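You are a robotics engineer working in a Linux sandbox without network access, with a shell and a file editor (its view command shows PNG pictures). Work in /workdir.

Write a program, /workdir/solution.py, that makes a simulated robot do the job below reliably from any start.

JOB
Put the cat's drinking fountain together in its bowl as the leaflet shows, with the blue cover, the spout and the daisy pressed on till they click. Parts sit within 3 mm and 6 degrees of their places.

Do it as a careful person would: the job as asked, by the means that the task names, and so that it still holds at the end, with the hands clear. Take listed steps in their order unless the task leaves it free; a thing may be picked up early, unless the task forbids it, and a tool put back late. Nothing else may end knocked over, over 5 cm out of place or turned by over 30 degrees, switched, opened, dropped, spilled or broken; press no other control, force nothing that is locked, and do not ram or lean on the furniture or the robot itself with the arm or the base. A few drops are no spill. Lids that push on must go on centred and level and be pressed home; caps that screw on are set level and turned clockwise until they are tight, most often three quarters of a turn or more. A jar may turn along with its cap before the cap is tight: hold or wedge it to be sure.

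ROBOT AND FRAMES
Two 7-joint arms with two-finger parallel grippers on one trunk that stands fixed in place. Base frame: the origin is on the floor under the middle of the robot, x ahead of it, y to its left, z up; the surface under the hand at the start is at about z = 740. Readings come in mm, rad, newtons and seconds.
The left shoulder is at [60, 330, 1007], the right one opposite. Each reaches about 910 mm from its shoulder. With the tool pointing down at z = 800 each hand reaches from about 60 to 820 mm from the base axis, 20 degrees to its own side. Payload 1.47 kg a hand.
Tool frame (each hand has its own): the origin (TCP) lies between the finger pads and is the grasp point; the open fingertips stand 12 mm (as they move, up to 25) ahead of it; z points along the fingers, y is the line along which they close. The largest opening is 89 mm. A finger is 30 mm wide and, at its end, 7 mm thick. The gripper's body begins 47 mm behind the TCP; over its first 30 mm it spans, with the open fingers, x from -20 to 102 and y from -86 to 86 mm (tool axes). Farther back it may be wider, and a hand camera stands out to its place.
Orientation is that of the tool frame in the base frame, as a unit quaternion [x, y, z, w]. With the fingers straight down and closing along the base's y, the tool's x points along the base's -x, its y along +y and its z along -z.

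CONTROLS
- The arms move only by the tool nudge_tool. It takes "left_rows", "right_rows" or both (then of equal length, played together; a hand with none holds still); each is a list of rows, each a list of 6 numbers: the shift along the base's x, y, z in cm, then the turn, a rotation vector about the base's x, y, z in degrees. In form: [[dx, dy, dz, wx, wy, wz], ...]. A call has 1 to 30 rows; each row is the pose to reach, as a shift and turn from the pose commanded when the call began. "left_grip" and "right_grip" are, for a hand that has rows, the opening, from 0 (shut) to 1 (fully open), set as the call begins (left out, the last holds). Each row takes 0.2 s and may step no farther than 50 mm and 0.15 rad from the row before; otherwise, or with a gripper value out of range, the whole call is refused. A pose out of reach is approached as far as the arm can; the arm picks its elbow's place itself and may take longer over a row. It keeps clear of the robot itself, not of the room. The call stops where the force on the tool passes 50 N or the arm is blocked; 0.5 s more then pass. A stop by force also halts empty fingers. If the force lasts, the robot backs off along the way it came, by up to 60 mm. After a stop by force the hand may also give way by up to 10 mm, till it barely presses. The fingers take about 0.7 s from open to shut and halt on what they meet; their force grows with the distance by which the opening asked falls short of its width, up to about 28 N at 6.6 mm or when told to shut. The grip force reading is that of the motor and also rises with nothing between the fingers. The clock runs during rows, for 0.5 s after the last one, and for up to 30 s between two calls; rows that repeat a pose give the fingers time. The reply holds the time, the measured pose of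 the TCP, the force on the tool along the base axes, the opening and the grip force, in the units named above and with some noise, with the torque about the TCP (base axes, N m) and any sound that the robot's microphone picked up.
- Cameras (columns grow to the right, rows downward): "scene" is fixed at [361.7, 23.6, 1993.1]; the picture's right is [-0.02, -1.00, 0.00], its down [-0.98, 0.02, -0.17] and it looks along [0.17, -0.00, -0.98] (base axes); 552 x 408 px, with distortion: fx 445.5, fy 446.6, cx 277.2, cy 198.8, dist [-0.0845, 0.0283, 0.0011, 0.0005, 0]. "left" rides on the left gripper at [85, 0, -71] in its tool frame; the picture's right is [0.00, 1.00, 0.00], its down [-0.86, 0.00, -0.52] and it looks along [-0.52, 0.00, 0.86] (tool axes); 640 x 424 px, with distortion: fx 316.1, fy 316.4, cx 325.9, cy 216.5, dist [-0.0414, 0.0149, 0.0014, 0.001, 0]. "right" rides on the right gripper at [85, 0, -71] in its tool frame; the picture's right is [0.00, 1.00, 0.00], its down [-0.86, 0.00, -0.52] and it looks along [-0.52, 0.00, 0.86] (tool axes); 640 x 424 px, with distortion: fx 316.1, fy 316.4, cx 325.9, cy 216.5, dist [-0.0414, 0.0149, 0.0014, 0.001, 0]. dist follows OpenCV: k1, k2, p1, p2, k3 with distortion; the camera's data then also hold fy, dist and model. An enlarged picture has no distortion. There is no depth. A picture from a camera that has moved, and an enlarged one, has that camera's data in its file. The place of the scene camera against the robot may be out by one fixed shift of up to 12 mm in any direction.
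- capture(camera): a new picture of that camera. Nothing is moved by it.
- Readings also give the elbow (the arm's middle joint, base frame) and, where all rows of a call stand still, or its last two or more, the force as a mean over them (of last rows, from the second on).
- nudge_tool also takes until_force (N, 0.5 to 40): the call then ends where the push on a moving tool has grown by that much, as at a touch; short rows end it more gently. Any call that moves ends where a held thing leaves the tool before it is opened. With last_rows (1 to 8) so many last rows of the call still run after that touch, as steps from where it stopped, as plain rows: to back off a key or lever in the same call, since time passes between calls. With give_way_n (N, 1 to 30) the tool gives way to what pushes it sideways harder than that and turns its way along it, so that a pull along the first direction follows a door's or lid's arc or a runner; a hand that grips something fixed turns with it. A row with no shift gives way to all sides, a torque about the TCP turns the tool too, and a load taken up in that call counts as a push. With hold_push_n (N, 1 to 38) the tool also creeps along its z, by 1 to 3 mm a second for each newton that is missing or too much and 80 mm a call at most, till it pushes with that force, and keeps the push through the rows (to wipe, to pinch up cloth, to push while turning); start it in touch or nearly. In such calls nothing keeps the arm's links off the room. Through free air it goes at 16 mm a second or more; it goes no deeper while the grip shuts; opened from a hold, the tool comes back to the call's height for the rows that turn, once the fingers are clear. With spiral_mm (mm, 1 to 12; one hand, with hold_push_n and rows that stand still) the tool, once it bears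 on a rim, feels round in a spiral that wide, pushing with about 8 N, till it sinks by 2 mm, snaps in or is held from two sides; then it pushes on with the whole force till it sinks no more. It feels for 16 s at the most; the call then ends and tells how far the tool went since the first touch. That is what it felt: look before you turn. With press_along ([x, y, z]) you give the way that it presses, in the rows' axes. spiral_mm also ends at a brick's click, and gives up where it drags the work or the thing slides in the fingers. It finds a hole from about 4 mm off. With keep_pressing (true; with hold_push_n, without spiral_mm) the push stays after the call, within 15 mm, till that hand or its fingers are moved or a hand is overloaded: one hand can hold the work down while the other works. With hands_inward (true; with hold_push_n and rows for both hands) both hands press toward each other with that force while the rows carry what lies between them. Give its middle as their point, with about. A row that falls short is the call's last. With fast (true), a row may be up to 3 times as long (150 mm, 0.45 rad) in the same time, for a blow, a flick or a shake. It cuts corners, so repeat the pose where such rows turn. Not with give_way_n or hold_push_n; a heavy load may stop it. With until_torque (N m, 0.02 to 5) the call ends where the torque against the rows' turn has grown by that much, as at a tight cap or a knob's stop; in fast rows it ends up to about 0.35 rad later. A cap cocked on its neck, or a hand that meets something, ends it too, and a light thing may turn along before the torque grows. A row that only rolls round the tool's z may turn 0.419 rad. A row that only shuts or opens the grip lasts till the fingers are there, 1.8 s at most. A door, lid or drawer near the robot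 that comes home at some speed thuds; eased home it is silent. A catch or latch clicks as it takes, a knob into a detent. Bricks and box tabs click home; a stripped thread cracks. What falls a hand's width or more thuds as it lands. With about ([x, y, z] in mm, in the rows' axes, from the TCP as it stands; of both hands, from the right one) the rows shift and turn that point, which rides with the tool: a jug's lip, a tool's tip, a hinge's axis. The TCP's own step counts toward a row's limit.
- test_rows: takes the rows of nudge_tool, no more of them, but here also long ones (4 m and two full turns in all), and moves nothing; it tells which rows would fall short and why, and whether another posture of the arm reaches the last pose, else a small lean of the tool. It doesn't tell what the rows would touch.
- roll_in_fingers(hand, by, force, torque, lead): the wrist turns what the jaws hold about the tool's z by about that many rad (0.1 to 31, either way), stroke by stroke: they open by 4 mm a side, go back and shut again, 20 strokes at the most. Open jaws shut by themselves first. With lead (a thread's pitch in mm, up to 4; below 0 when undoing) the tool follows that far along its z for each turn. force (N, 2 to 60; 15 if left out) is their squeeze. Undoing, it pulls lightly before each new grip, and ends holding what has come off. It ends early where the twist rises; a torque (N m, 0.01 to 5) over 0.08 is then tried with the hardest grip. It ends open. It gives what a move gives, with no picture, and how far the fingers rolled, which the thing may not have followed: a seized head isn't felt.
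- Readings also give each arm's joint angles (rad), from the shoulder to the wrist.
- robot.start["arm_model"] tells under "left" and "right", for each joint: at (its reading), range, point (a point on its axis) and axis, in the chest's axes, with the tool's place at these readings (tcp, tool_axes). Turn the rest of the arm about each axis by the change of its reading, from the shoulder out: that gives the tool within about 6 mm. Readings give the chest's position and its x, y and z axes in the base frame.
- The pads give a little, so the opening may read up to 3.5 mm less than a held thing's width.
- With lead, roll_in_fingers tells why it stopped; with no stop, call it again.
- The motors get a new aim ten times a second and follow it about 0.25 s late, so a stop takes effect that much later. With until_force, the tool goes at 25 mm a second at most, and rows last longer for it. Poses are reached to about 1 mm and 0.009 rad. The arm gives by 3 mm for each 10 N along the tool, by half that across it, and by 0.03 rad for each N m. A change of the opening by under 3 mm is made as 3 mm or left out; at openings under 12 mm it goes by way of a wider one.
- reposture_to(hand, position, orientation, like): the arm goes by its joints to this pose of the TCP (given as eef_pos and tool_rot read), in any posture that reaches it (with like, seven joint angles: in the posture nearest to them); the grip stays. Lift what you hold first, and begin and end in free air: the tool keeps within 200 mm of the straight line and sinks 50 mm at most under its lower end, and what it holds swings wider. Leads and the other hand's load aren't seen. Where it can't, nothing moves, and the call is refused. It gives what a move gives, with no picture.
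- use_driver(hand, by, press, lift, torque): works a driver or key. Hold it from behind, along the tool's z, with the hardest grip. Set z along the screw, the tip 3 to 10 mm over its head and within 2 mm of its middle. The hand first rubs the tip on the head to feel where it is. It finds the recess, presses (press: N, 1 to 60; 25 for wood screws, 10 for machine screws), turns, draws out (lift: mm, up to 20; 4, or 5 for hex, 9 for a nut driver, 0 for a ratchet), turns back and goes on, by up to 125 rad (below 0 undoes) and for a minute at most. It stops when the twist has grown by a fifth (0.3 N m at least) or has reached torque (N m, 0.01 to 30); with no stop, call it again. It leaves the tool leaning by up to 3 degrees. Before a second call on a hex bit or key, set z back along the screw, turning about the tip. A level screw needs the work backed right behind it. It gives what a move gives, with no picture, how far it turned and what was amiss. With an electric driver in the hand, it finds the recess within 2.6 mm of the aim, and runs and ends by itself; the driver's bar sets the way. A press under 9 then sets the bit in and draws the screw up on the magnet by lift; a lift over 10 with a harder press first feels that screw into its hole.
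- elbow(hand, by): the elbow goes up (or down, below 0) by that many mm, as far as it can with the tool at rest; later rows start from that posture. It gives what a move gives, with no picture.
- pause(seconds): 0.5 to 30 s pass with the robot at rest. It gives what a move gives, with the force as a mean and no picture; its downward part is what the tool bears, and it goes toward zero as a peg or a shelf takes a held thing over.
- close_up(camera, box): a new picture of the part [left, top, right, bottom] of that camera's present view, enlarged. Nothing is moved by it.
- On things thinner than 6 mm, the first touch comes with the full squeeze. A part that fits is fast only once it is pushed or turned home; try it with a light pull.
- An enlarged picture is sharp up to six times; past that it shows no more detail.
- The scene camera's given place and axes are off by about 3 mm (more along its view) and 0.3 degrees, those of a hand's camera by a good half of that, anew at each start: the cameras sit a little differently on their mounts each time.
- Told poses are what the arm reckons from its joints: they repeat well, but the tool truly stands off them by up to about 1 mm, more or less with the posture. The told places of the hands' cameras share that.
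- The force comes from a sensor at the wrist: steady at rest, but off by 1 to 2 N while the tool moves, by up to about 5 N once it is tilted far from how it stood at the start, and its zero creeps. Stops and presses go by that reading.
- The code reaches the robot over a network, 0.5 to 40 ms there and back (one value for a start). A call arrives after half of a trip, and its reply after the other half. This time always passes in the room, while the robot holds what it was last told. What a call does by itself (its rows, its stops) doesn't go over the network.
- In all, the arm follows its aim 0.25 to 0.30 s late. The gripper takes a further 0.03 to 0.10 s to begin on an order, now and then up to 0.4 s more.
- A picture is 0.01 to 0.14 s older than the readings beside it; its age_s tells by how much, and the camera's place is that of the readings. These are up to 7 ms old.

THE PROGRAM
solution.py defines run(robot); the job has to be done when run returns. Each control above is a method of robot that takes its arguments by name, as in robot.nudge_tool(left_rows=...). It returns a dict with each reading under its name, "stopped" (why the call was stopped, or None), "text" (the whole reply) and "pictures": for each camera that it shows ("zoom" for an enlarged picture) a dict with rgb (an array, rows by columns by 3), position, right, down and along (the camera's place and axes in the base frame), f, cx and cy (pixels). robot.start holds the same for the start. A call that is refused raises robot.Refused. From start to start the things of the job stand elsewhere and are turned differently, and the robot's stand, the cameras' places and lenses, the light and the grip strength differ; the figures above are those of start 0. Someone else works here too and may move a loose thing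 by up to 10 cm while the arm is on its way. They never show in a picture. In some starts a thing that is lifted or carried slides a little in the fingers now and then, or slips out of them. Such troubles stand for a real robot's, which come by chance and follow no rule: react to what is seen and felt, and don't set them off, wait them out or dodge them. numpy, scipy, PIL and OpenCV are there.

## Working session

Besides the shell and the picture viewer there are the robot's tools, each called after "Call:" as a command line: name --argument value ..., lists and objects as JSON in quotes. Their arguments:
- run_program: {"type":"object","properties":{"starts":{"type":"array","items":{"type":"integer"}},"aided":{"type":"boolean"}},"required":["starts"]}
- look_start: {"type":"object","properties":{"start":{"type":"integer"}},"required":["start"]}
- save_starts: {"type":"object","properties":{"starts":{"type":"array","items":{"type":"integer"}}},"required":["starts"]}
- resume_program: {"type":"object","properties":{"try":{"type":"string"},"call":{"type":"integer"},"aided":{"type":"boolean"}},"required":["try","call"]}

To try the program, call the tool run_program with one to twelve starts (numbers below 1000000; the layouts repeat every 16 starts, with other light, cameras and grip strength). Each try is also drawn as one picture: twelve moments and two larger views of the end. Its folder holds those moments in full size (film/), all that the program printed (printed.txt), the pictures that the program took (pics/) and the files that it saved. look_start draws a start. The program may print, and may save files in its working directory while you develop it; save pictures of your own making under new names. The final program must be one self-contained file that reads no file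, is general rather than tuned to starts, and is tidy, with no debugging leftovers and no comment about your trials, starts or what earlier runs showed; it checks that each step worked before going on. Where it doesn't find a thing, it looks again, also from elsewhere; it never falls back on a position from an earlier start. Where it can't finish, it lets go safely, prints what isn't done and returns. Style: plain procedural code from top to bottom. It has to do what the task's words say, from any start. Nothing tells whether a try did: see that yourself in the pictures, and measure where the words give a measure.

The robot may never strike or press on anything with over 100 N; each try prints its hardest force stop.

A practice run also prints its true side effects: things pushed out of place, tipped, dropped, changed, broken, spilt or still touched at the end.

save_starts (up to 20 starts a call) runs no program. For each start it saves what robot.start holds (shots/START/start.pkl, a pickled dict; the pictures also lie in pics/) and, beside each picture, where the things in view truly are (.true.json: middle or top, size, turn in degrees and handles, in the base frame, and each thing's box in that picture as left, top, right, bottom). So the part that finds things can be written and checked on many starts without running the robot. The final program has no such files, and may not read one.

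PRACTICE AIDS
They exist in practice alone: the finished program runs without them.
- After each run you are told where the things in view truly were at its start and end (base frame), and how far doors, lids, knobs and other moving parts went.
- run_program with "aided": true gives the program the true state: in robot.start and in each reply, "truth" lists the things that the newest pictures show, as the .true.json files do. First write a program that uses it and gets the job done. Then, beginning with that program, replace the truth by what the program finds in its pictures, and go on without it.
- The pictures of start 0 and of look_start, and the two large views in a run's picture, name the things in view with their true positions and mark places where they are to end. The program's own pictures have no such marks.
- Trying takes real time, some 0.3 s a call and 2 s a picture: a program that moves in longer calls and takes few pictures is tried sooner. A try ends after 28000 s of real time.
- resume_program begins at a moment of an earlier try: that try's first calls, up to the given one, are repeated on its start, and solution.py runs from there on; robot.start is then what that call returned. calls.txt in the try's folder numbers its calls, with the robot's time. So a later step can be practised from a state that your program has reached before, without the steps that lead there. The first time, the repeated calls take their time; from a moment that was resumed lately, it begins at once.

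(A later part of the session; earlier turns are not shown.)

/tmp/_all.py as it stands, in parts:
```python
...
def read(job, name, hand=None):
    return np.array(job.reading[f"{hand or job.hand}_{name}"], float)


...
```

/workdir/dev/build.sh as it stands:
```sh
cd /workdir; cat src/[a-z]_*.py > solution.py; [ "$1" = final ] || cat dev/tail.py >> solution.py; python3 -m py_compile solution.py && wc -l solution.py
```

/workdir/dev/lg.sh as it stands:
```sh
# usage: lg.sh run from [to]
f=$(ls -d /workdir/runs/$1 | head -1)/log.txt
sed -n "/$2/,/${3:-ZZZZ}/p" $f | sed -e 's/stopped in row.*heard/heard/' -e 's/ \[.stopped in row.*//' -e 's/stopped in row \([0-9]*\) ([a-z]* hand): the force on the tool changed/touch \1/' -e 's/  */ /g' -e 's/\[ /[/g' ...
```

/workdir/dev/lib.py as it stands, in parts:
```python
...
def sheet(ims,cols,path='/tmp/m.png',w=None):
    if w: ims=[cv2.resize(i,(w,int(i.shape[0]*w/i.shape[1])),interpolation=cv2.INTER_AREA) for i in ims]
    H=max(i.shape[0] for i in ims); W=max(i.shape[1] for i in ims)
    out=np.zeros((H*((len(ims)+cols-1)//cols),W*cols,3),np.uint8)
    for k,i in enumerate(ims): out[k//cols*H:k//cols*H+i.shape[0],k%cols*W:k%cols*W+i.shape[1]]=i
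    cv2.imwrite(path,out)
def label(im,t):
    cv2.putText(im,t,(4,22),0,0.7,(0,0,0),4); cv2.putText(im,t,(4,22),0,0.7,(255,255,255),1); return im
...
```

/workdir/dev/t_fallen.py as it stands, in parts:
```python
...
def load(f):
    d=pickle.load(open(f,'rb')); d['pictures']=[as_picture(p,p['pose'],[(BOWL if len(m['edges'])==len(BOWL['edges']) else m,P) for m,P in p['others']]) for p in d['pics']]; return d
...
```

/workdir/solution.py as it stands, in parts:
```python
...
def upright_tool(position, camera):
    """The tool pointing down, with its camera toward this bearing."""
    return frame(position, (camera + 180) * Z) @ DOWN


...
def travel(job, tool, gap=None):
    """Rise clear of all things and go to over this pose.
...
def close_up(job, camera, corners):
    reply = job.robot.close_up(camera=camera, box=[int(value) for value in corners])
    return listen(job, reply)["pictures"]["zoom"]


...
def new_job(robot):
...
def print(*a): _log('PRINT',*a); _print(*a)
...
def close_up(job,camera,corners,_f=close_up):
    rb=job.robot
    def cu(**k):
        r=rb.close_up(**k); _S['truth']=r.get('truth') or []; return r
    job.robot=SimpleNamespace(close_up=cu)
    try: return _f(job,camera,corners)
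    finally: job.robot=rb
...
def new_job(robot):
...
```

```bash
cd /workdir; sh dev/lg.sh 041_start3044 "PART rotor" "PART cover" | cut -c1-210 | head -70
```

```text
 119 PART rotor call 76 real 170
 119 plan 0.7s rotor left final grip 0 w 18.3 34 [409.5 124.4 779.3] beta 26 tilt 0 far 330 -> [631 98 762.]
 124 measure rotor #25 q 0.95 n 186 [409.2 124.6 740 ] yaw -4.0 lean 0.0 moved [-0.2 0.2 -0 ] | true d [0.2 -0.4] z 740.0 yaw -124.0 tilt 0
 124 plan 0.7s rotor left final grip 0 w 18.3 34 [409.2 124.6 779.3] beta 26 tilt 0 far 330 -> [631 98 762.]
 131 measure rotor #26 q 0.89 n 192 [409.2 124.4 740 ] yaw -3.3 lean 0.0 moved [-0.1 -0.2 0 ] | true d [0.2 -0.6] z 740.0 yaw -124.0 tilt 0
 138 took rotor gap 18.5 in hand [-0.3 -0 39.1]
 144 held #27 q 0.82 n 153 #28 q 1.00 n 153 #29 q 0.82 n 153 moved [-0.3 -0 -0.2] [0.3 0.3 0.3] gap 18.5 | true d [-0.3 -0.3] z 848.0 yaw -124.0 tilt 0
 148 held #30 q 0.36 n 148 #31 q 0.99 n 148 #32 q 0.97 n 148 moved [-0.6 -0 -4.9] [-0.1 1.4 -0.3] gap 18.2 | true d [-1.8 -0.6] z 854.0 yaw -149.0 tilt 1
 150 measure motor #33 q 0.85 n 387 [630.9 98.3 748 ] yaw -89.9 lean 0.0 moved [0.2 -0.1 0 ] | true d [-0.1 -1.7] z 748.0 yaw 90.0 tilt 0
 156 held #34 q 0.98 n 146 #35 q 0.97 n 146 #36 q 0.98 n 146 moved [-0.1 0 -0 ] [0 -0.5 0 ] gap 18.2 | true d [-1 -0.4] z 788.0 yaw -150.0 tilt 2
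 157 measure motor #37 q 0.83 n 198 [630.7 98.5 747.9] yaw -89.6 lean 0.0 moved [-0.2 0.2 -0.1] | true d [-0.3 -1.5] z 748.0 yaw 90.0 tilt 0
 160 reply [632.3, 97.4, 810.2] F [0.2, 0.3, 0.1] gap 18.2 touch; the commanded pose now lies on the ro []
 164 lowered to 14.3 off [-0.2 -0.2] F [0.2 0.3 0.1]
 164 reply [631.2, 97.5, 806.4] F [-1.8, 0.4, 9.9] gap 18.2 ['the left tool went since the first touch: [-2.0, 0.3, -3.8]']
 183 held #38 q 1.00 n 109 #39 q 1.00 n 110 #40 q 1.00 n 110 moved [0 0.1 -0 ] [-0.2 -0.1 -0.1] gap 18.2 | true d [-1.4 -0.8] z 774.0 yaw -150.0 tilt 1
 186 reply [632.5, 97.5, 806.8] F [-0.2, 0.0, 0.1] gap 18.2 ouch; the commanded pose now lies on the row []
 187 lowered to 10.9 off [0.1 -0.1] F [-0.2 0 0.1]
 187 reply [632.7, 97.3, 806.6] F [0.3, 0.7, 5.6] gap 18.2 ['the left tool went since the first touch: [-0.1, -0.1, -0.1]']
 206 held #41 q 1.00 n 110 #42 q 1.00 n 110 #43 q 0.99 n 110 moved [-0 -0 -0.1] [-0 -0.5 0 ] gap 18.2 | true d [-1.5 0.1] z 773.0 yaw -149.0 tilt 2
 210 reply [631.3, 98.1, 806.7] F [0.1, 0.1, 0.2] gap 18.2 ouch; the commanded pose now lies on the row []
 212 lowered to 10.9 off [0.1 -0.7] F [0.1 0.1 0.2]
 212 reply [631.6, 97.7, 806.5] F [2.4, -0.9, 5.1] gap 18.2 ['the left tool went since the first touch: [-0.1, -0.3, -0.1]']
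 231 held #44 q 1.00 n 110 #45 q 1.00 n 112 #46 q 1.00 n 112 moved [-0.2 0 -0.1] [-0.1 -0.5 -0.1] gap 18.2 | true d [-0.7 0 ] z 773.0 yaw -149.0 tilt 2
 235 reply [632.4, 96.7, 806.5] F [0.5, 0.1, -0.1] gap 18.2 ouch; the commanded pose now lies on the row []
 236 lowered to 10.7 off [0.2 0.4] F [0.5 0.1 -0.1]
 236 reply [629.7, 100.9, 806.5] F [-0.1, -3.6, 8.5] gap 18.2 ['the left tool went since the first touch: [-2.7, 4.1, 0.0]']
 256 held #47 q 1.00 n 112 #48 q 1.00 n 112 #49 q 1.00 n 112 moved [-0.2 -0 -0 ] [0 -0.5 -0 ] gap 18.2 | true d [-1.6 -0.4] z 773.0 yaw -151.0 tilt 1
 260 reply [632.4, 99.1, 806.8] F [-2.5, 1.0, 1.3] gap 18.2 ouch; the commanded pose now lies on the row []
 261 lowered to 11.1 off [-0.6 0.3] F [-2.5 1 1.3]
 261 reply [629.5, 101.6, 806.8] F [2.3, -6.3, 7.0] gap 18.2 ['the left tool went since the first touch: [-2.9, 2.4, 0.2]']
 281 held #50 q 1.00 n 112 #51 q 1.00 n 112 #52 q 1.00 n 112 moved [-0 0 -0.] [-0 0 0.] gap 18.2 | true d [-1.4 -0.9] z 774.0 yaw -150.0 tilt 1
 285 reply [630.9, 97.8, 810.0] F [0.2, 0.1, -0.5] gap 18.2 ouch; the commanded pose now lies on the row []
 286 lowered to 14.3 off [0.5 0.4] F [0.2 0.1 -0.5]
 286 reply [630.6, 97.0, 806.5] F [1.9, 1.9, 5.7] gap 18.2 ['the left tool went since the first touch: [-0.1, -0.6, 0.1]']
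 306 held #53 q 1.00 n 112 #54 q 1.00 n 112 #55 q 1.00 n 111 moved [0.2 0 -0 ] [-0.1 0.3 0.2] gap 18.2 | true d [-0.8 -0.4] z 774.0 yaw -150.0 tilt 1
 308 reply [632.2, 97.1, 806.8] F [0.4, 0.3, -0.1] gap 18.2 ouch; the commanded pose now lies on the row []
 310 lowered to 11.1 off [-0.9 0.2] F [0.4 0.3 -0.1]
 310 reply [631.3, 98.2, 806.5] F [-2.1, 0.6, 8.1] gap 18.2 ['the left tool went since the first touch: [-1.0, 1.6, 0.0]']
 329 held #56 q 0.75 n 112 #57 q 0.99 n 116 #58 q 1.00 n 116 moved [0 -0.1 -2.9] [0.3 -0.3 0 ] gap 18.2 | true d [-0.8 -1.1] z 776.0 yaw -150.0 tilt 1
 333 reply [630.2, 100.7, 806.6] F [0.7, -0.6, 0.0] gap 18.2 ouch; the commanded pose now lies on the row []
 334 lowered to 13.8 off [-1.4 1.3] F [0.7 -0.6 0 ]
 334 reply [629.5, 100.8, 806.8] F [1.8, -1.2, 6.3] gap 18.2 ['the left tool went since the first touch: [-1.0, 0.1, 0.1]']
 353 held #59 q 1.00 n 116 #60 q 1.00 n 116 #61 q 1.00 n 116 moved [-0.1 0 -0 ] [-0 -0.2 -0.1] gap 18.2 | true d [-1.3 -0.6] z 776.0 yaw -150.0 tilt 1
 353 eased False 13.8
 353 PRINT Setback: the rotor doesn't go into its place.
 353 PART rotor call 163 real 602
 365 reply [391.3, 179.2, 770.2] F [0.2, 0.1, -0.2] gap 18.2 touch; the commanded pose now lies on the ro []
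 369 lowered to -0.6 off [0.3 -0.3] F [0.2 0.1 -0.2]
 372 plan 0.7s rotor left final grip 0 w 18.3 34 [390 180 779.3] beta -6 tilt 0 far 287 -> [631 99 762.]
 378 measure rotor #62 q 0.97 n 185 [390.9 178.8 740 ] yaw -30.1 lean 0.0 moved [0.9 -1.2 -0 ] | true d [-0.1 -1.2] z 740.0 yaw -150.0 tilt 0
 378 plan 0.7s rotor left final grip 0 w 18.3 34 [390.9 178.8 779.3] beta -6 tilt 0 far 288 -> [631 99 762.]
 384 measure rotor #63 q 0.95 n 192 [390.8 179.4 740 ] yaw -30.0 lean 0.0 moved [-0.1 0.6 0 ] | true d [-0.2 -0.6] z 740.0 yaw -150.0 tilt 0
 391 took rotor gap 18.5 in hand [-0.1 0 39.2]
 397 held #64 q 0.91 n 153 #65 q 1.00 n 153 #66 q 0.90 n 153 moved [-0.3 0 -0.2] [-0 0.3 0.2] gap 18.5 | true d [-0.9 -0.3] z 848.0 yaw -150.0 tilt 0
 402 held #67 q 0.96 n 153 #68 q 0.98 n 153 #69 q 0.96 n 153 moved [0.2 0.2 0 ] [-0.4 0.5 0.1] gap 18.5 | true d [-0.9 -0.8] z 847.0 yaw -150.0 tilt 0
 403 measure motor #70 q 0.87 n 409 [629.8 99.4 748 ] yaw -90.1 lean 0.0 moved [-0.9 0.8 0 ] | true d [0.8 -1.6] z 748.0 yaw 90.0 tilt 0
 411 held #71 q 0.98 n 153 #72 q 0.98 n 153 #73 q 0.98 n 153 moved [-0 -0.2 0 ] [0.5 -0.1 0 ] gap 18.5 | true d [-0.3 -1.3] z 787.0 yaw -150.0 tilt 1
 412 measure motor #74 q 0.92 n 217 [629.6 99.5 748 ] yaw -89.8 lean 0.0 moved [-0.2 0.2 -0 ] | true d [0.6 -1.5] z 748.0 yaw 90.0 tilt 0
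 413 reply [630.7, 99.1, 806.7] F [0.1, 0.1, 0.1] gap 18.5 touch; the commanded pose now lies on the ro []
 419 lowered to 5.6 off [0.2 -0.2] F [0.1 0.1 0.1]
 419 eased True 5.6
 426 measure motor #75 q 0.82 n 331 [629.7 99.5 748 ] yaw -90.1 lean 0.0 moved [0.1 -0 -0 ] | true d [0.7 -1.5] z 748.0 yaw 90.0 tilt 0
 427 measure rotor #76 q 0.94 n 143 [629.6 99.7 762 ] yaw -28.2 lean 0.2 moved [-0.1 0.1 -0 ] | true d [-0.4 -1.4] z 762.0 yaw -148.0 tilt 0
 427 PART cover call 207 real 700
```

```bash
cd /workdir; sed -n '/PART dish/,$p' runs/036_start2001/log.txt | grep -v "reply" | cut -c1-220; ls runs/035_start2001; cat runs/035_start2001/printed.txt; tail -45 runs/035_start2001/calls.txt | cut -c1-200
```

```text
  843 PART dish call 408 real 1669
  843  plan 0.3s dish right final grip 0 w 4 13 [ 727.1 -448.8  769.5] beta -5 tilt 22 far 600 -> [629.  -0. 830.]
  857   measure tray #143 q 0.96 n 596  [630.9   1.8 800.2] yaw 91.7 lean 0.0 moved [1.  0.9 0.2] | true d [0.9 0.7] z 800.0 yaw -88.0 tilt 0
  862   measure dish #144 q 0.83 n 511  [ 752.3 -348.5  740.2] yaw 0.0 lean 0.1 moved [-0.9  3.1  0.2] | true d [0.3 0.5] z 740.0 yaw 91.0 tilt 0
  862  plan 0.3s dish right final grip 1 w 4 13 [ 726.3 -251.4  769.7] beta 8 tilt 22 far 588 -> [630.   1. 830.]
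  873   measure dish #145 q 0.72 n 419  [ 752.9 -349.7  740.6] yaw 0.0 lean 0.1 moved [ 0.6 -1.2  0.6] | true d [ 0.9 -0.7] z 740.0 yaw 91.0 tilt 0
  881  took dish gap 4.8 in hand [-0.5 82.3 64.6]
  888   held #146 q 0.84 n 344 #147 q 0.82 n 342 #148 q 0.82 n 342  moved [ 0.8 -0.5  0.1] [ 0.3  0.4 -0.2] gap 4.8 | true d [ 1.5 -0.8] z 891.0 yaw 92.0 tilt 0
  896   held #149 q 0.83 n 343 #150 q 0.84 n 343 #151 q 0.84 n 343  moved [-0.1 -0.2  0.2] [ 0.2 -0.2 -0. ] gap 4.8 | true d [1.6 0. ] z 912.0 yaw 123.0 tilt 1
  904   held #152 q 0.79 n 345 #153 q 0.79 n 345 #154 q 0.79 n 345  moved [ 0.1 -0.2  0.2] [0.2 0.1 0. ] gap 4.8 | true d [1.5 0.1] z 875.0 yaw 123.0 tilt 1
  909   held #155 q 0.76 n 335 #156 q 0.75 n 335 #157 q 0.76 n 335  moved [ 0.1 -0.1  0.1] [ 0.1  0.1 -0. ] gap 4.8 | true d [0.4 0.5] z 863.0 yaw 123.0 tilt 0
  912   measure spout #158 q 0.91 n 86  [630.6  -1.  793.2] yaw 46.9 lean 0.0 moved [ 1.  -1.5  0.2] | true d [ 1.6 -2. ] z 793.0 yaw -10.0 tilt 0
  924   lowered to 0.7 off [0.4 0.5] F [-1.2  0.6  0.5]
  924   eased True 0.7
  932   measure spout #159 q 0.86 n 173  [629.8  -0.3 793. ] yaw 46.9 lean 0.0 moved [-0.8  0.7  0. ] | true d [ 0.8 -0.3] z 793.0 yaw -10.0 tilt 0
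  934   measure dish #160 q 0.81 n 449  [630.8  -0.8 830.8] yaw 31.9 lean 0.3 moved [ 1.  -0.5  0.8] | true d [0.7 0.2] z 830.0 yaw 123.0 tilt 0
  934 PART daisy call 454 real 1778
  934  plan 0.3s daisy left final grip 1 w 55 71 [707.5 163.  773.6] beta -43 tilt 0 far 593 -> [630.  -0. 861.]
  946   measure dish #161 q 0.84 n 424  [629.9  -1.2 829.8] yaw 31.9 lean 0.1 moved [-0.9 -0.4 -0.2] | true d [-0.1 -0.2] z 830.0 yaw 123.0 tilt 0
  950   measure daisy #162 q 0.88 n 276  [706.6 161.1 740. ] yaw -27.5 lean 0.0 moved [-0.9 -1.9 -0. ] | true d [-0.4 -0.9] z 740.0 yaw -147.0 tilt 0
  950  plan 0.3s daisy left final grip 1 w 55 71 [706.6 161.1 773.6] beta -43 tilt 0 far 592 -> [629.  -1. 861.]
  958   measure daisy #163 q 0.97 n 255  [706.8 160.8 739.9] yaw -27.5 lean 0.0 moved [ 0.2 -0.3 -0.1] | true d [-0.2 -1.2] z 740.0 yaw -147.0 tilt 0
  965  took daisy gap 47.6 in hand [-0.4 -0.  35.2]
  972   held #164 q 0.72 n 198 #165 q 0.75 n 198 #166 q 0.73 n 198  moved [-0.1 -0.2  0.3] [ 0.  -0.4 -0.1] gap 47.6 | true d [ 0.2 -0.2] z 889.0 yaw -147.0 tilt 0
  976   held #167 q 0.70 n 198 #168 q 0.68 n 194 #169 q 0.66 n 194  moved [-0.2  0.   0.2] [ 0. -0.  0.] gap 47.6 | true d [ 0.3 -0.9] z 916.0 yaw -148.0 tilt 0
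  977   measure spout #170 q 0.76 n 171  [629.3  -0.7 792.9] yaw 46.9 lean 0.0 moved [ 0.3  0.  -0.1] | true d [ 0.3 -0.7] z 793.0 yaw -10.0 tilt 0
  982   held #171 q 0.77 n 229 #172 q 0.76 n 229 #173 q 0.75 n 229  moved [-0.3  0.  -0.4] [-0.   0.2  0. ] gap 54.0 | true d [-0.4 -0.6] z 880.0 yaw -148.0 tilt 1
  984   measure spout #174 q 1.00 n 30  [628.5   0.9 793.2] yaw 46.9 lean 0.0 moved [-0.8  1.6  0.2] | true d [-0.5  0.9] z 793.0 yaw -10.0 tilt 0
  992   lowered to -0.4 off [ 0.4 -0.1] F [-0.2 -0.2  1.1]
  992   eased True -0.4
  997   measure daisy #175 q 0.84 n 260  [628.7   0.6 861.4] yaw -35.2 lean 0.2 moved [ 0.2 -0.3  0.4] | true d [-0.2 -0.4] z 862.0 yaw -155.0 tilt 0
  997 PRINT Setback: the daisy sits askew.
  997 PART daisy call 492 real 1840
  997  plan 0.3s daisy left final grip 1 w 55 71 [628.8   0.5 895. ] beta -35 tilt 0 far 598 -> [629.   1. 861.]
 1000   measure daisy #176 q 0.89 n 255  [628.9   0.3 861.5] yaw -35.4 lean 0.3 moved [ 0.2 -0.3  0.2] | true d [-0.1 -0.8] z 862.0 yaw -155.0 tilt 0
 1000  plan 0.4s daisy left final grip 1 w 55 71 [629.    0.1 895.2] beta -35 tilt 0 far 598 -> [629.   1. 861.]
 1004   measure daisy #177 q 0.89 n 255  [628.9   0.3 861.8] yaw -35.4 lean 0.3 moved [-0.   0.1  0.3] | true d [-0.1 -0.7] z 862.0 yaw -155.0 tilt 0
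 1010  took daisy gap 53.6 in hand [-0.7 -0.  33. ]
 1014   held #178 q 0.79 n 223 #179 q 0.78 n 223 #180 q 0.79 n 223  moved [ 0.1  0.  -0. ] [-0.   0.   0.2] gap 53.6 | true d [-0.7 -0.9] z 889.0 yaw -155.0 tilt 0
 1016   held #181 q 0.81 n 223 #182 q 0.81 n 223 #183 q 0.81 n 223  moved [ 0.1 -0.  -0. ] [0.  0.1 0. ] gap 53.6 | true d [ 0.3 -0.7] z 917.0 yaw -148.0 tilt 0
 1018   measure spout #184 q 0.74 n 168  [629.3   0.2 792.9] yaw 46.9 lean 0.0 moved [ 0.8 -0.7 -0.1] | true d [ 0.3 -0.8] z 793.0 yaw -10.0 tilt 0
 1022   held #185 q 0.78 n 223 #186 q 0.78 n 224 #187 q 0.79 n 224  moved [ 0.1  0.  -0. ] [0.  0.  0.1] gap 53.6 | true d [-0.  -0.6] z 878.0 yaw -148.0 tilt 0
 1024   measure spout #188 q 0.85 n 42  [628.3   1.5 793.2] yaw 46.9 lean 0.0 moved [-1.   1.3  0.2] | true d [-0.7  0.5] z 793.0 yaw -10.0 tilt 0
 1028   lowered to 8.5 off [-0.1 -0.5] F [0.2 0.1 0.2]
 1045   eased True 0.6
 1053   measure daisy #189 q 0.84 n 260  [628.9   0.8 861.4] yaw -27.0 lean 0.1 moved [ 0.5 -0.7  0.4] | true d [-0.1 -0.2] z 862.0 yaw -147.0 tilt 0
 1055  press [628.9   0.8 913. ] beta -30 tilt 0 far 601
 1080  pressed 3
 1086 PRINT The fountain is together.
 1086 END ['bowl', 'motor', 'rotor', 'cover', 'foam ring', 'spout', 'tray', 'first filter', 'second filter', 'dish', 'daisy'] 3 
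 1086   true cordless pump motor [629.0, 1.0, 764.0] -90.0 0 [748.0, 781.0]
 1086   true pump rotor [629.0, 2.0, 775.0] 145.0 0 [762.0, 788.0]
 1086   true foam ring [629.0, 1.0, 787.0] 15.0 0 [778.0, 796.0]
 1086   true filter tray [630.0, 1.0, 813.0] -88.0 0 [800.0, 826.0]
 1086   true carbon filter [629.0, 43.0, 815.0] 92.0 0 [803.0, 827.0]
 1086   true carbon filter [632.0, -41.0, 815.0] -88.0 0 [803.0, 827.0]
 1086   true drinking dish [629.0, 1.0, 838.0] 123.0 0 [830.0, 846.0]
 1086   true rotor cover [629.0, 1.0, 792.0] -70.0 0 [778.0, 805.0]
 1086   true riser spout [629.0, 1.0, 832.0] -8.0 0 [793.0, 871.0]
 1086   true plastic daisy [629.0, 1.0, 875.0] -147.0 0 [861.0, 889.0]
calls.txt
film
film.png
pics
printed.txt
solution.py
The fountain is together.
469 974.6 s nudge_tool
470 975.7 s pause
471 975.7 s close_up
472 979.9 s nudge_tool
473 981.6 s nudge_tool
474 986.2 s nudge_tool
475 987.3 s nudge_tool
476 988.3 s pause
477 988.4 s close_up
478 991.8 s nudge_tool
479 992.8 s pause
480 992.8 s close_up
481 994.1 s pause
482 994.1 s close_up
483 995.3 s nudge_tool
484 997.8 s nudge_tool
485 998.9 s pause
486 998.9 s close_up
487 1000.2 s pause
488 1000.2 s close_up
489 1001.4 s nudge_tool
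490 1002.5 s nudge_tool
491 1003.7 s nudge_tool
492 1008.2 s nudge_tool
493 1009.7 s nudge_tool
494 1011.6 s nudge_tool
495 1013.0 s nudge_tool
496 1014.0 s pause
497 1014.0 s close_up
498 1016.1 s nudge_tool
499 1019.0 s nudge_tool
500 1020.2 s nudge_tool
501 1022.9 s nudge_tool
502 1024.2 s nudge_tool
503 1025.5 s nudge_tool
504 1026.9 s nudge_tool
505 1028.2 s nudge_tool
506 1029.5 s nudge_tool
507 1030.9 s nudge_tool
508 1032.2 s nudge_tool
509 1033.5 s nudge_tool
510 1034.9 s nudge_tool
511 1037.0 s nudge_tool
512 1038.5 s nudge_tool
513 1044.3 s nudge_tool
```

```bash
cd /workdir; sh dev/build.sh final; cat >> solution.py <<'E'
def run(robot):
    job = new_job(robot) if False else None
    seen = {}
    def tell(r):
        for t in r.get("truth") or []:
            seen[t["name"], tuple(t["centre"])] = t
    lenses = {c: robot.capture(camera=c)["pictures"][c] for c in ("scene", "left", "right")}
    job = SimpleNamespace(robot=robot, reading=robot.pause(seconds=0.5), lenses=lenses, poses={}, hand="left", held=None, clicks=0)
    for cam in (180-60, 60, 0):
        travel(job, upright_tool([600, 60, 1030], cam), 88)
        for box in ([0,0,640,424],[160,0,480,212],[160,150,480,362],[0,100,320,312],[320,100,640,312]):
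            tell(robot.close_up(camera="left", box=box))
    for t in seen.values():
        print(t["name"], t["centre"], t["yaw"], t["tilt"], t["foot_top_z"])
E
```

```text
1744 solution.py
```

Call:
resume_program --try "035_start2001" --call 513 --aided true

```text
start 2001: the program ran to its end; ended at 1058 s after 22 calls; force stops 0; side effects: none; picture: runs/042_start2001/film.png
truly, at the start (base frame, mm): cordless pump motor middle [435.0, -12.0, 756.0], turned -124.0 degrees; pump rotor middle [570.0, 207.0, 753.0], turned -173.0 degrees; foam ring middle [465.0, -128.0, 749.0], turned 32.0 degrees; filter tray middle [732.0, 308.0, 753.0], turned -95.0 degrees; carbon filter middle [368.0, 253.0, 752.0], turned -97.0 degrees; carbon filter middle [506.0, -360.0, 752.0], turned 146.0 degrees; drinking dish middle [752.0, -349.0, 748.0], turned 91.0 degrees; rotor cover middle [814.0, -72.0, 753.0], turned -102.0 degrees; riser spout middle [751.0, -51.0, 779.0], turned -56.0 degrees; plastic daisy middle [707.0, 162.0, 754.0], turned -147.0 degrees; fountain bowl middle [630.0, 0.0, 785.0], turned -90.0 degrees
truly, at the end (base frame, mm): drinking dish middle [630.0, -3.0, 838.0], turned 138.0 degrees; plastic daisy middle [630.0, -3.0, 876.0], turned -148.0 degrees; fountain bowl middle [630.0, 0.0, 785.0], turned -90.0 degrees; leaflet middle [974.0, -86.0, 873.0], turned -93.0 degrees
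drinking dish [630.0, -3.0, 838.0] 138.0 0 [830.0, 846.0]
riser spout [630.0, -2.0, 833.0] -9.0 1 [794.0, 872.0]
plastic daisy [630.0, -3.0, 876.0] -148.0 1 [861.0, 890.0]
fountain bowl [630.0, 0.0, 785.0] -90.0 0 [740.0, 830.0]
leaflet [974.0, -86.0, 873.0] -93.0 0 [740.0, 1005.0]
```

```bash
cd /workdir; cat > solution.py <<'E'
def run(robot):
    seen = {}
    for cam in ("left", "right", "scene"):
        w, h = (552, 408) if cam == "scene" else (640, 424)
        for t in robot.close_up(camera=cam, box=[0, 0, w, h]).get("truth") or []:
            seen[t["name"], tuple(t["centre"])] = t
    for t in seen.values():
        print(t["name"], t["centre"], t["yaw"], t["tilt"], t["foot_top_z"])
E
sed -n 395,468p runs/035_start2001/calls.txt | awk '{printf "%s:%s:%s ",$1,$2,substr($4,1,1)}'; echo
python3 - <<'E'
import glob,re,numpy as np
out=[]
for f in sorted(glob.glob('/workdir/runs/0[234]*/log.txt')):
    s=open(f).read()
    if 'The fountain is together' not in s: continue
    n=int(f.split('start')[1].split('/')[0])%16
    by=[0,0,-50,-100,100,100,-50,0,-50,50,100,0,100,-100,50,0][n]; bx=680 if n==8 else 630
    d={}
    for name in ('drinking dish','plastic daisy','riser spout'):
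        m=re.search(r'true '+name+r' \[([-\d.]+), ([-\d.]+), ([-\d.]+)\] [-\d.]+ (\d+)',s)
        if m: d[name]=(np.hypot(float(m[1])-bx,float(m[2])-by),int(m[4]))
    out.append((max([v[0] for v in d.values()],default=-1),f.split('/')[3],d))
print(len(out),np.round(sorted(o[0] for o in out),1))
for o in sorted(out,key=lambda o:o[0])[-4:]: print(o)
E
```

```text
395:829.9:c 396:831.3:p 397:831.3:c 398:837.9:n 399:839.3:n 400:840.8:n 401:843.0:n 402:844.5:n 403:846.3:n 404:847.3:p 405:847.3:c 406:848.4:p 407:848.4:c 408:855.9:n 409:861.6:n 410:862.6:p 411:862.6:c 412:867.0:n 413:868.1:p 414:868.1:c 415:871.9:n 416:877.8:n 417:878.9:p 418:878.9:c 419:880.1:n 420:881.2:n 421:885.4:n 422:886.9:n 423:891.4:n 424:892.5:n 425:893.6:p 426:893.6:c 427:900.9:n 428:901.9:p 429:901.9:c 430:905.6:n 431:908.2:n 432:909.2:p 433:909.2:c 434:913.0:n 435:914.1:n 436:915.2:n 437:916.8:n 438:917.8:p 439:917.8:c 440:921.4:p 441:921.4:c 442:922.6:n 443:923.7:n 444:924.8:n 445:928.1:n 446:929.2:n 447:930.3:p 448:930.3:c 449:933.8:n 450:934.9:n 451:936.1:n 452:941.8:n 453:943.4:n 454:945.5:n 455:947.1:n 456:949.2:n 457:950.2:p 458:950.2:c 459:951.3:p 460:951.3:c 461:957.5:n 462:963.2:n 463:964.2:p 464:964.2:c 465:966.6:n 466:967.6:p 467:967.7:c 468:969.3:n 
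41 [0.  0.  0.  1.  1.  1.  1.  1.  1.  1.  1.  1.  1.  1.  1.  1.  1.  1.
 1.  1.  1.4 1.4 1.4 1.4 1.4 1.4 1.4 1.4 1.4 1.4 1.4 1.4 2.  2.  2.  2.
 2.2 2.2 2.2 2.2 2.2]
(np.float64(2.23606797749979), '023_start11', {'drinking dish': (np.float64(2.23606797749979), 0), 'plastic daisy': (np.float64(1.4142135623730951), 0), 'riser spout': (np.float64(1.4142135623730951), 0)})
(np.float64(2.23606797749979), '030_start100', {'drinking dish': (np.float64(2.23606797749979), 0), 'plastic daisy': (np.float64(1.4142135623730951), 0), 'riser spout': (np.float64(1.4142135623730951), 0)})
(np.float64(2.23606797749979), '030_start103', {'drinking dish': (np.float64(2.23606797749979), 0), 'plastic daisy': (np.float64(1.4142135623730951), 0), 'riser spout': (np.float64(1.4142135623730951), 0)})
(np.float64(2.23606797749979), '032_start107', {'drinking dish': (np.float64(2.23606797749979), 0), 'plastic daisy': (np.float64(1.0), 0), 'riser spout': (np.float64(1.0), 0)})
```

Call:
resume_program --try "035_start2001" --call 497 --aided true

```text
start 2001: the program ran to its end; ended at 1014 s after 3 calls; force stops 0; side effects: none; picture: runs/043_start2001/film.png
truly, at the start (base frame, mm): cordless pump motor middle [435.0, -12.0, 756.0], turned -124.0 degrees; pump rotor middle [570.0, 207.0, 753.0], turned -173.0 degrees; foam ring middle [465.0, -128.0, 749.0], turned 32.0 degrees; filter tray middle [732.0, 308.0, 753.0], turned -95.0 degrees; carbon filter middle [368.0, 253.0, 752.0], turned -97.0 degrees; carbon filter middle [506.0, -360.0, 752.0], turned 146.0 degrees; drinking dish middle [752.0, -349.0, 748.0], turned 91.0 degrees; rotor cover middle [814.0, -72.0, 753.0], turned -102.0 degrees; riser spout middle [751.0, -51.0, 779.0], turned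 -56.0 degrees; plastic daisy middle [707.0, 162.0, 754.0], turned -147.0 degrees; fountain bowl middle [630.0, 0.0, 785.0], turned -90.0 degrees
truly, at the end (base frame, mm): cordless pump motor middle [630.0, -1.0, 765.0], turned -90.0 degrees; pump rotor middle [629.0, -1.0, 776.0], turned 148.0 degrees; foam ring middle [630.0, -2.0, 788.0], turned 18.0 degrees; filter tray middle [630.0, -1.0, 813.0], turned -88.0 degrees; carbon filter middle [628.0, 41.0, 815.0], turned 92.0 degrees; drinking dish middle [631.0, -5.0, 838.0], turned 138.0 degrees; plastic daisy middle [631.0, -5.0, 877.0], turned -148.0 degrees; fountain bowl middle [630.0, 0.0, 785.0], turned -90.0 degrees; leaflet middle [974.0, -86.0, 873.0], turned -93.0 degrees
cordless pump motor [630.0, -1.0, 765.0] -90.0 2 [748.0, 783.0]
pump rotor [629.0, -1.0, 776.0] 148.0 2 [762.0, 789.0]
foam ring [630.0, -2.0, 788.0] 18.0 2 [778.0, 798.0]
filter tray [630.0, -1.0, 813.0] -88.0 0 [800.0, 826.0]
carbon filter [628.0, 41.0, 815.0] 92.0 0 [803.0, 827.0]
carbon filter [630.0, -43.0, 815.0] -88.0 0 [803.0, 827.0]
drinking dish [631.0, -5.0, 838.0] 138.0 0 [830.0, 846.0]
rotor cover [630.0, -2.0, 792.0] -71.0 2 [778.0, 807.0]
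riser spout [630.0, -3.0, 833.0] -8.0 2 [794.0, 872.0]
plastic daisy [631.0, -5.0, 877.0] -148.0 2 [862.0, 893.0]
fountain bowl [630.0, 0.0, 785.0] -90.0 0 [740.0, 830.0]
leaflet [974.0, -86.0, 873.0] -93.0 0 [740.0, 1005.0]
```

Call:
resume_program --try "035_start2001" --call 454 --aided true

```text
start 2001: the program ran to its end; ended at 946 s after 3 calls; force stops 0; side effects: none; picture: runs/044_start2001/film.png
truly, at the start (base frame, mm): cordless pump motor middle [435.0, -12.0, 756.0], turned -124.0 degrees; pump rotor middle [570.0, 207.0, 753.0], turned -173.0 degrees; foam ring middle [465.0, -128.0, 749.0], turned 32.0 degrees; filter tray middle [732.0, 308.0, 753.0], turned -95.0 degrees; carbon filter middle [368.0, 253.0, 752.0], turned -97.0 degrees; carbon filter middle [506.0, -360.0, 752.0], turned 146.0 degrees; drinking dish middle [752.0, -349.0, 748.0], turned 91.0 degrees; rotor cover middle [814.0, -72.0, 753.0], turned -102.0 degrees; riser spout middle [751.0, -51.0, 779.0], turned -56.0 degrees; plastic daisy middle [707.0, 162.0, 754.0], turned -147.0 degrees; fountain bowl middle [630.0, 0.0, 785.0], turned -90.0 degrees
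truly, at the end (base frame, mm): cordless pump motor middle [630.0, 0.0, 766.0], turned -90.0 degrees; pump rotor middle [629.0, -1.0, 776.0], turned 147.0 degrees; foam ring middle [630.0, -2.0, 788.0], turned 17.0 degrees; filter tray middle [630.0, -1.0, 813.0], turned -88.0 degrees; carbon filter middle [628.0, 41.0, 815.0], turned 92.0 degrees; drinking dish middle [631.0, -5.0, 838.0], turned 138.0 degrees; riser spout middle [630.0, -4.0, 833.0], turned -9.0 degrees; plastic daisy middle [707.0, 162.0, 754.0], turned -147.0 degrees; fountain bowl middle [630.0, 0.0, 785.0], turned -90.0 degrees
cordless pump motor [630.0, 0.0, 766.0] -90.0 3 [748.0, 783.0]
pump rotor [629.0, -1.0, 776.0] 147.0 3 [762.0, 790.0]
foam ring [630.0, -2.0, 788.0] 17.0 3 [777.0, 799.0]
filter tray [630.0, -1.0, 813.0] -88.0 0 [800.0, 826.0]
carbon filter [628.0, 41.0, 815.0] 92.0 0 [803.0, 827.0]
carbon filter [630.0, -43.0, 815.0] -88.0 0 [803.0, 827.0]
drinking dish [631.0, -5.0, 838.0] 138.0 0 [830.0, 846.0]
rotor cover [630.0, -2.0, 793.0] -72.0 3 [778.0, 807.0]
riser spout [630.0, -4.0, 833.0] -9.0 3 [794.0, 873.0]
plastic daisy [707.0, 162.0, 754.0] -147.0 0 [740.0, 768.0]
fountain bowl [630.0, 0.0, 785.0] -90.0 0 [740.0, 830.0]
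```

Call:
resume_program --try "035_start2001" --call 457 --aided true

```text
start 2001: the program ran to its end; ended at 950 s after 3 calls; force stops 0; side effects: none; picture: runs/045_start2001/film.png
truly, at the start (base frame, mm): cordless pump motor middle [435.0, -12.0, 756.0], turned -124.0 degrees; pump rotor middle [570.0, 207.0, 753.0], turned -173.0 degrees; foam ring middle [465.0, -128.0, 749.0], turned 32.0 degrees; filter tray middle [732.0, 308.0, 753.0], turned -95.0 degrees; carbon filter middle [368.0, 253.0, 752.0], turned -97.0 degrees; carbon filter middle [506.0, -360.0, 752.0], turned 146.0 degrees; drinking dish middle [752.0, -349.0, 748.0], turned 91.0 degrees; rotor cover middle [814.0, -72.0, 753.0], turned -102.0 degrees; riser spout middle [751.0, -51.0, 779.0], turned -56.0 degrees; plastic daisy middle [707.0, 162.0, 754.0], turned -147.0 degrees; fountain bowl middle [630.0, 0.0, 785.0], turned -90.0 degrees
truly, at the end (base frame, mm): carbon filter middle [630.0, -43.0, 815.0], turned -88.0 degrees; drinking dish middle [631.0, -5.0, 838.0], turned 138.0 degrees; riser spout middle [630.0, -4.0, 833.0], turned -9.0 degrees; plastic daisy middle [707.0, 162.0, 754.0], turned -147.0 degrees; fountain bowl middle [630.0, 0.0, 785.0], turned -90.0 degrees; leaflet middle [974.0, -86.0, 873.0], turned -93.0 degrees
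filter tray [630.0, -1.0, 813.0] -88.0 0 [800.0, 826.0]
drinking dish [631.0, -5.0, 838.0] 138.0 0 [830.0, 846.0]
riser spout [630.0, -4.0, 833.0] -9.0 3 [794.0, 873.0]
plastic daisy [707.0, 162.0, 754.0] -147.0 0 [740.0, 768.0]
fountain bowl [630.0, 0.0, 785.0] -90.0 0 [740.0, 830.0]
leaflet [974.0, -86.0, 873.0] -93.0 0 [740.0, 1005.0]
carbon filter [630.0, -43.0, 815.0] -88.0 0 [803.0, 827.0]
```

Call:
resume_program --try "035_start2001" --call 441 --aided true

```text
start 2001: the program ran to its end; ended at 921 s after 3 calls; force stops 0; side effects: cf dish is still touched; picture: runs/046_start2001/film.png
truly, at the start (base frame, mm): cordless pump motor middle [435.0, -12.0, 756.0], turned -124.0 degrees; pump rotor middle [570.0, 207.0, 753.0], turned -173.0 degrees; foam ring middle [465.0, -128.0, 749.0], turned 32.0 degrees; filter tray middle [732.0, 308.0, 753.0], turned -95.0 degrees; carbon filter middle [368.0, 253.0, 752.0], turned -97.0 degrees; carbon filter middle [506.0, -360.0, 752.0], turned 146.0 degrees; drinking dish middle [752.0, -349.0, 748.0], turned 91.0 degrees; rotor cover middle [814.0, -72.0, 753.0], turned -102.0 degrees; riser spout middle [751.0, -51.0, 779.0], turned -56.0 degrees; plastic daisy middle [707.0, 162.0, 754.0], turned -147.0 degrees; fountain bowl middle [630.0, 0.0, 785.0], turned -90.0 degrees
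truly, at the end (base frame, mm): cordless pump motor middle [630.0, -1.0, 764.0], turned -90.0 degrees; pump rotor middle [629.0, -1.0, 775.0], turned 150.0 degrees; foam ring middle [629.0, -1.0, 787.0], turned 17.0 degrees; filter tray middle [630.0, -1.0, 813.0], turned -88.0 degrees; carbon filter middle [629.0, 41.0, 815.0], turned 92.0 degrees; drinking dish middle [629.0, -2.0, 869.0], turned 138.0 degrees; riser spout middle [630.0, -1.0, 832.0], turned -9.0 degrees; plastic daisy middle [707.0, 162.0, 754.0], turned -147.0 degrees; fountain bowl middle [630.0, 0.0, 785.0], turned -90.0 degrees; leaflet middle [974.0, -86.0, 873.0], turned -93.0 degrees
cordless pump motor [630.0, -1.0, 764.0] -90.0 0 [748.0, 781.0]
pump rotor [629.0, -1.0, 775.0] 150.0 0 [762.0, 788.0]
foam ring [629.0, -1.0, 787.0] 17.0 0 [778.0, 796.0]
filter tray [630.0, -1.0, 813.0] -88.0 0 [800.0, 826.0]
carbon filter [629.0, 41.0, 815.0] 92.0 0 [803.0, 827.0]
carbon filter [631.0, -43.0, 815.0] -88.0 0 [803.0, 827.0]
drinking dish [629.0, -2.0, 869.0] 138.0 1 [860.0, 879.0]
rotor cover [630.0, -1.0, 792.0] -72.0 0 [778.0, 805.0]
riser spout [630.0, -1.0, 832.0] -9.0 0 [793.0, 871.0]
plastic daisy [707.0, 162.0, 754.0] -147.0 0 [740.0, 768.0]
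fountain bowl [630.0, 0.0, 785.0] -90.0 0 [740.0, 830.0]
leaflet [974.0, -86.0, 873.0] -93.0 0 [740.0, 1005.0]
```

Call:
resume_program --try "035_start2001" --call 448 --aided true

```text
start 2001: the program ran to its end; ended at 930 s after 3 calls; force stops 0; side effects: cf dish is still touched; picture: runs/047_start2001/film.png
truly, at the start (base frame, mm): cordless pump motor middle [435.0, -12.0, 756.0], turned -124.0 degrees; pump rotor middle [570.0, 207.0, 753.0], turned -173.0 degrees; foam ring middle [465.0, -128.0, 749.0], turned 32.0 degrees; filter tray middle [732.0, 308.0, 753.0], turned -95.0 degrees; carbon filter middle [368.0, 253.0, 752.0], turned -97.0 degrees; carbon filter middle [506.0, -360.0, 752.0], turned 146.0 degrees; drinking dish middle [752.0, -349.0, 748.0], turned 91.0 degrees; rotor cover middle [814.0, -72.0, 753.0], turned -102.0 degrees; riser spout middle [751.0, -51.0, 779.0], turned -56.0 degrees; plastic daisy middle [707.0, 162.0, 754.0], turned -147.0 degrees; fountain bowl middle [630.0, 0.0, 785.0], turned -90.0 degrees
truly, at the end (base frame, mm): filter tray middle [630.0, -1.0, 813.0], turned -88.0 degrees; carbon filter middle [629.0, 41.0, 815.0], turned 92.0 degrees; drinking dish middle [631.0, -4.0, 870.0], turned 138.0 degrees; riser spout middle [630.0, -1.0, 832.0], turned -9.0 degrees; plastic daisy middle [707.0, 162.0, 754.0], turned -147.0 degrees; fountain bowl middle [630.0, 0.0, 785.0], turned -90.0 degrees; leaflet middle [974.0, -86.0, 873.0], turned -93.0 degrees
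filter tray [630.0, -1.0, 813.0] -88.0 0 [800.0, 826.0]
carbon filter [629.0, 41.0, 815.0] 92.0 0 [803.0, 827.0]
drinking dish [631.0, -4.0, 870.0] 138.0 5 [853.0, 887.0]
riser spout [630.0, -1.0, 832.0] -9.0 0 [793.0, 871.0]
plastic daisy [707.0, 162.0, 754.0] -147.0 0 [740.0, 768.0]
fountain bowl [630.0, 0.0, 785.0] -90.0 0 [740.0, 830.0]
leaflet [974.0, -86.0, 873.0] -93.0 0 [740.0, 1005.0]
```

```bash
cd /workdir; ls runs/035_start2001/pics | grep png | tail -22 | tr '\n' ' '; python3 - <<'E'
exec(open('dev/lib.py').read())
fs=sorted(glob.glob('runs/035_start2001/pics/*_zoom.png'),key=lambda f:int(f.split('/')[-1].split('_')[0]))
print(len(fs))
calls=[l.split() for l in open('runs/035_start2001/calls.txt')]
cu=[int(c[0]) for c in calls if c[-1]=='close_up']; print(len(cu))
ims=[]
for f,c in zip(fs,cu):
    if c in (429,433,439,441,448,458): ims.append(label(cv2.imread(f),str(c))); print(c,f,np.array(json.load(open(f[:-3]+'json'))['position']))
sheet(ims,3,w=520)
E
```

```text
455_zoom.png 457_zoom.png 461_zoom.png 465_zoom.png 469_zoom.png 477_zoom.png 480_zoom.png 484_zoom.png 491_zoom.png 493_zoom.png 500_zoom.png 510_zoom.png 512_zoom.png 517_zoom.png 520_zoom.png 524_zoom.png 530_zoom.png 533_zoom.png 535_zoom.png 539_zoom.png 541_zoom.png 551_zoom.png 122
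122
429 runs/035_start2001/pics/480_zoom.png [ 557.7  134.  1008.4]
433 runs/035_start2001/pics/484_zoom.png [559.9 136.2 968.6]
439 runs/035_start2001/pics/491_zoom.png [559.2 135.2 954.2]
441 runs/035_start2001/pics/493_zoom.png [559.2 135.2 954.3]
448 runs/035_start2001/pics/500_zoom.png [561.1 134.1 946.5]
458 runs/035_start2001/pics/510_zoom.png [ 691.6   58.4 1034.7]
```

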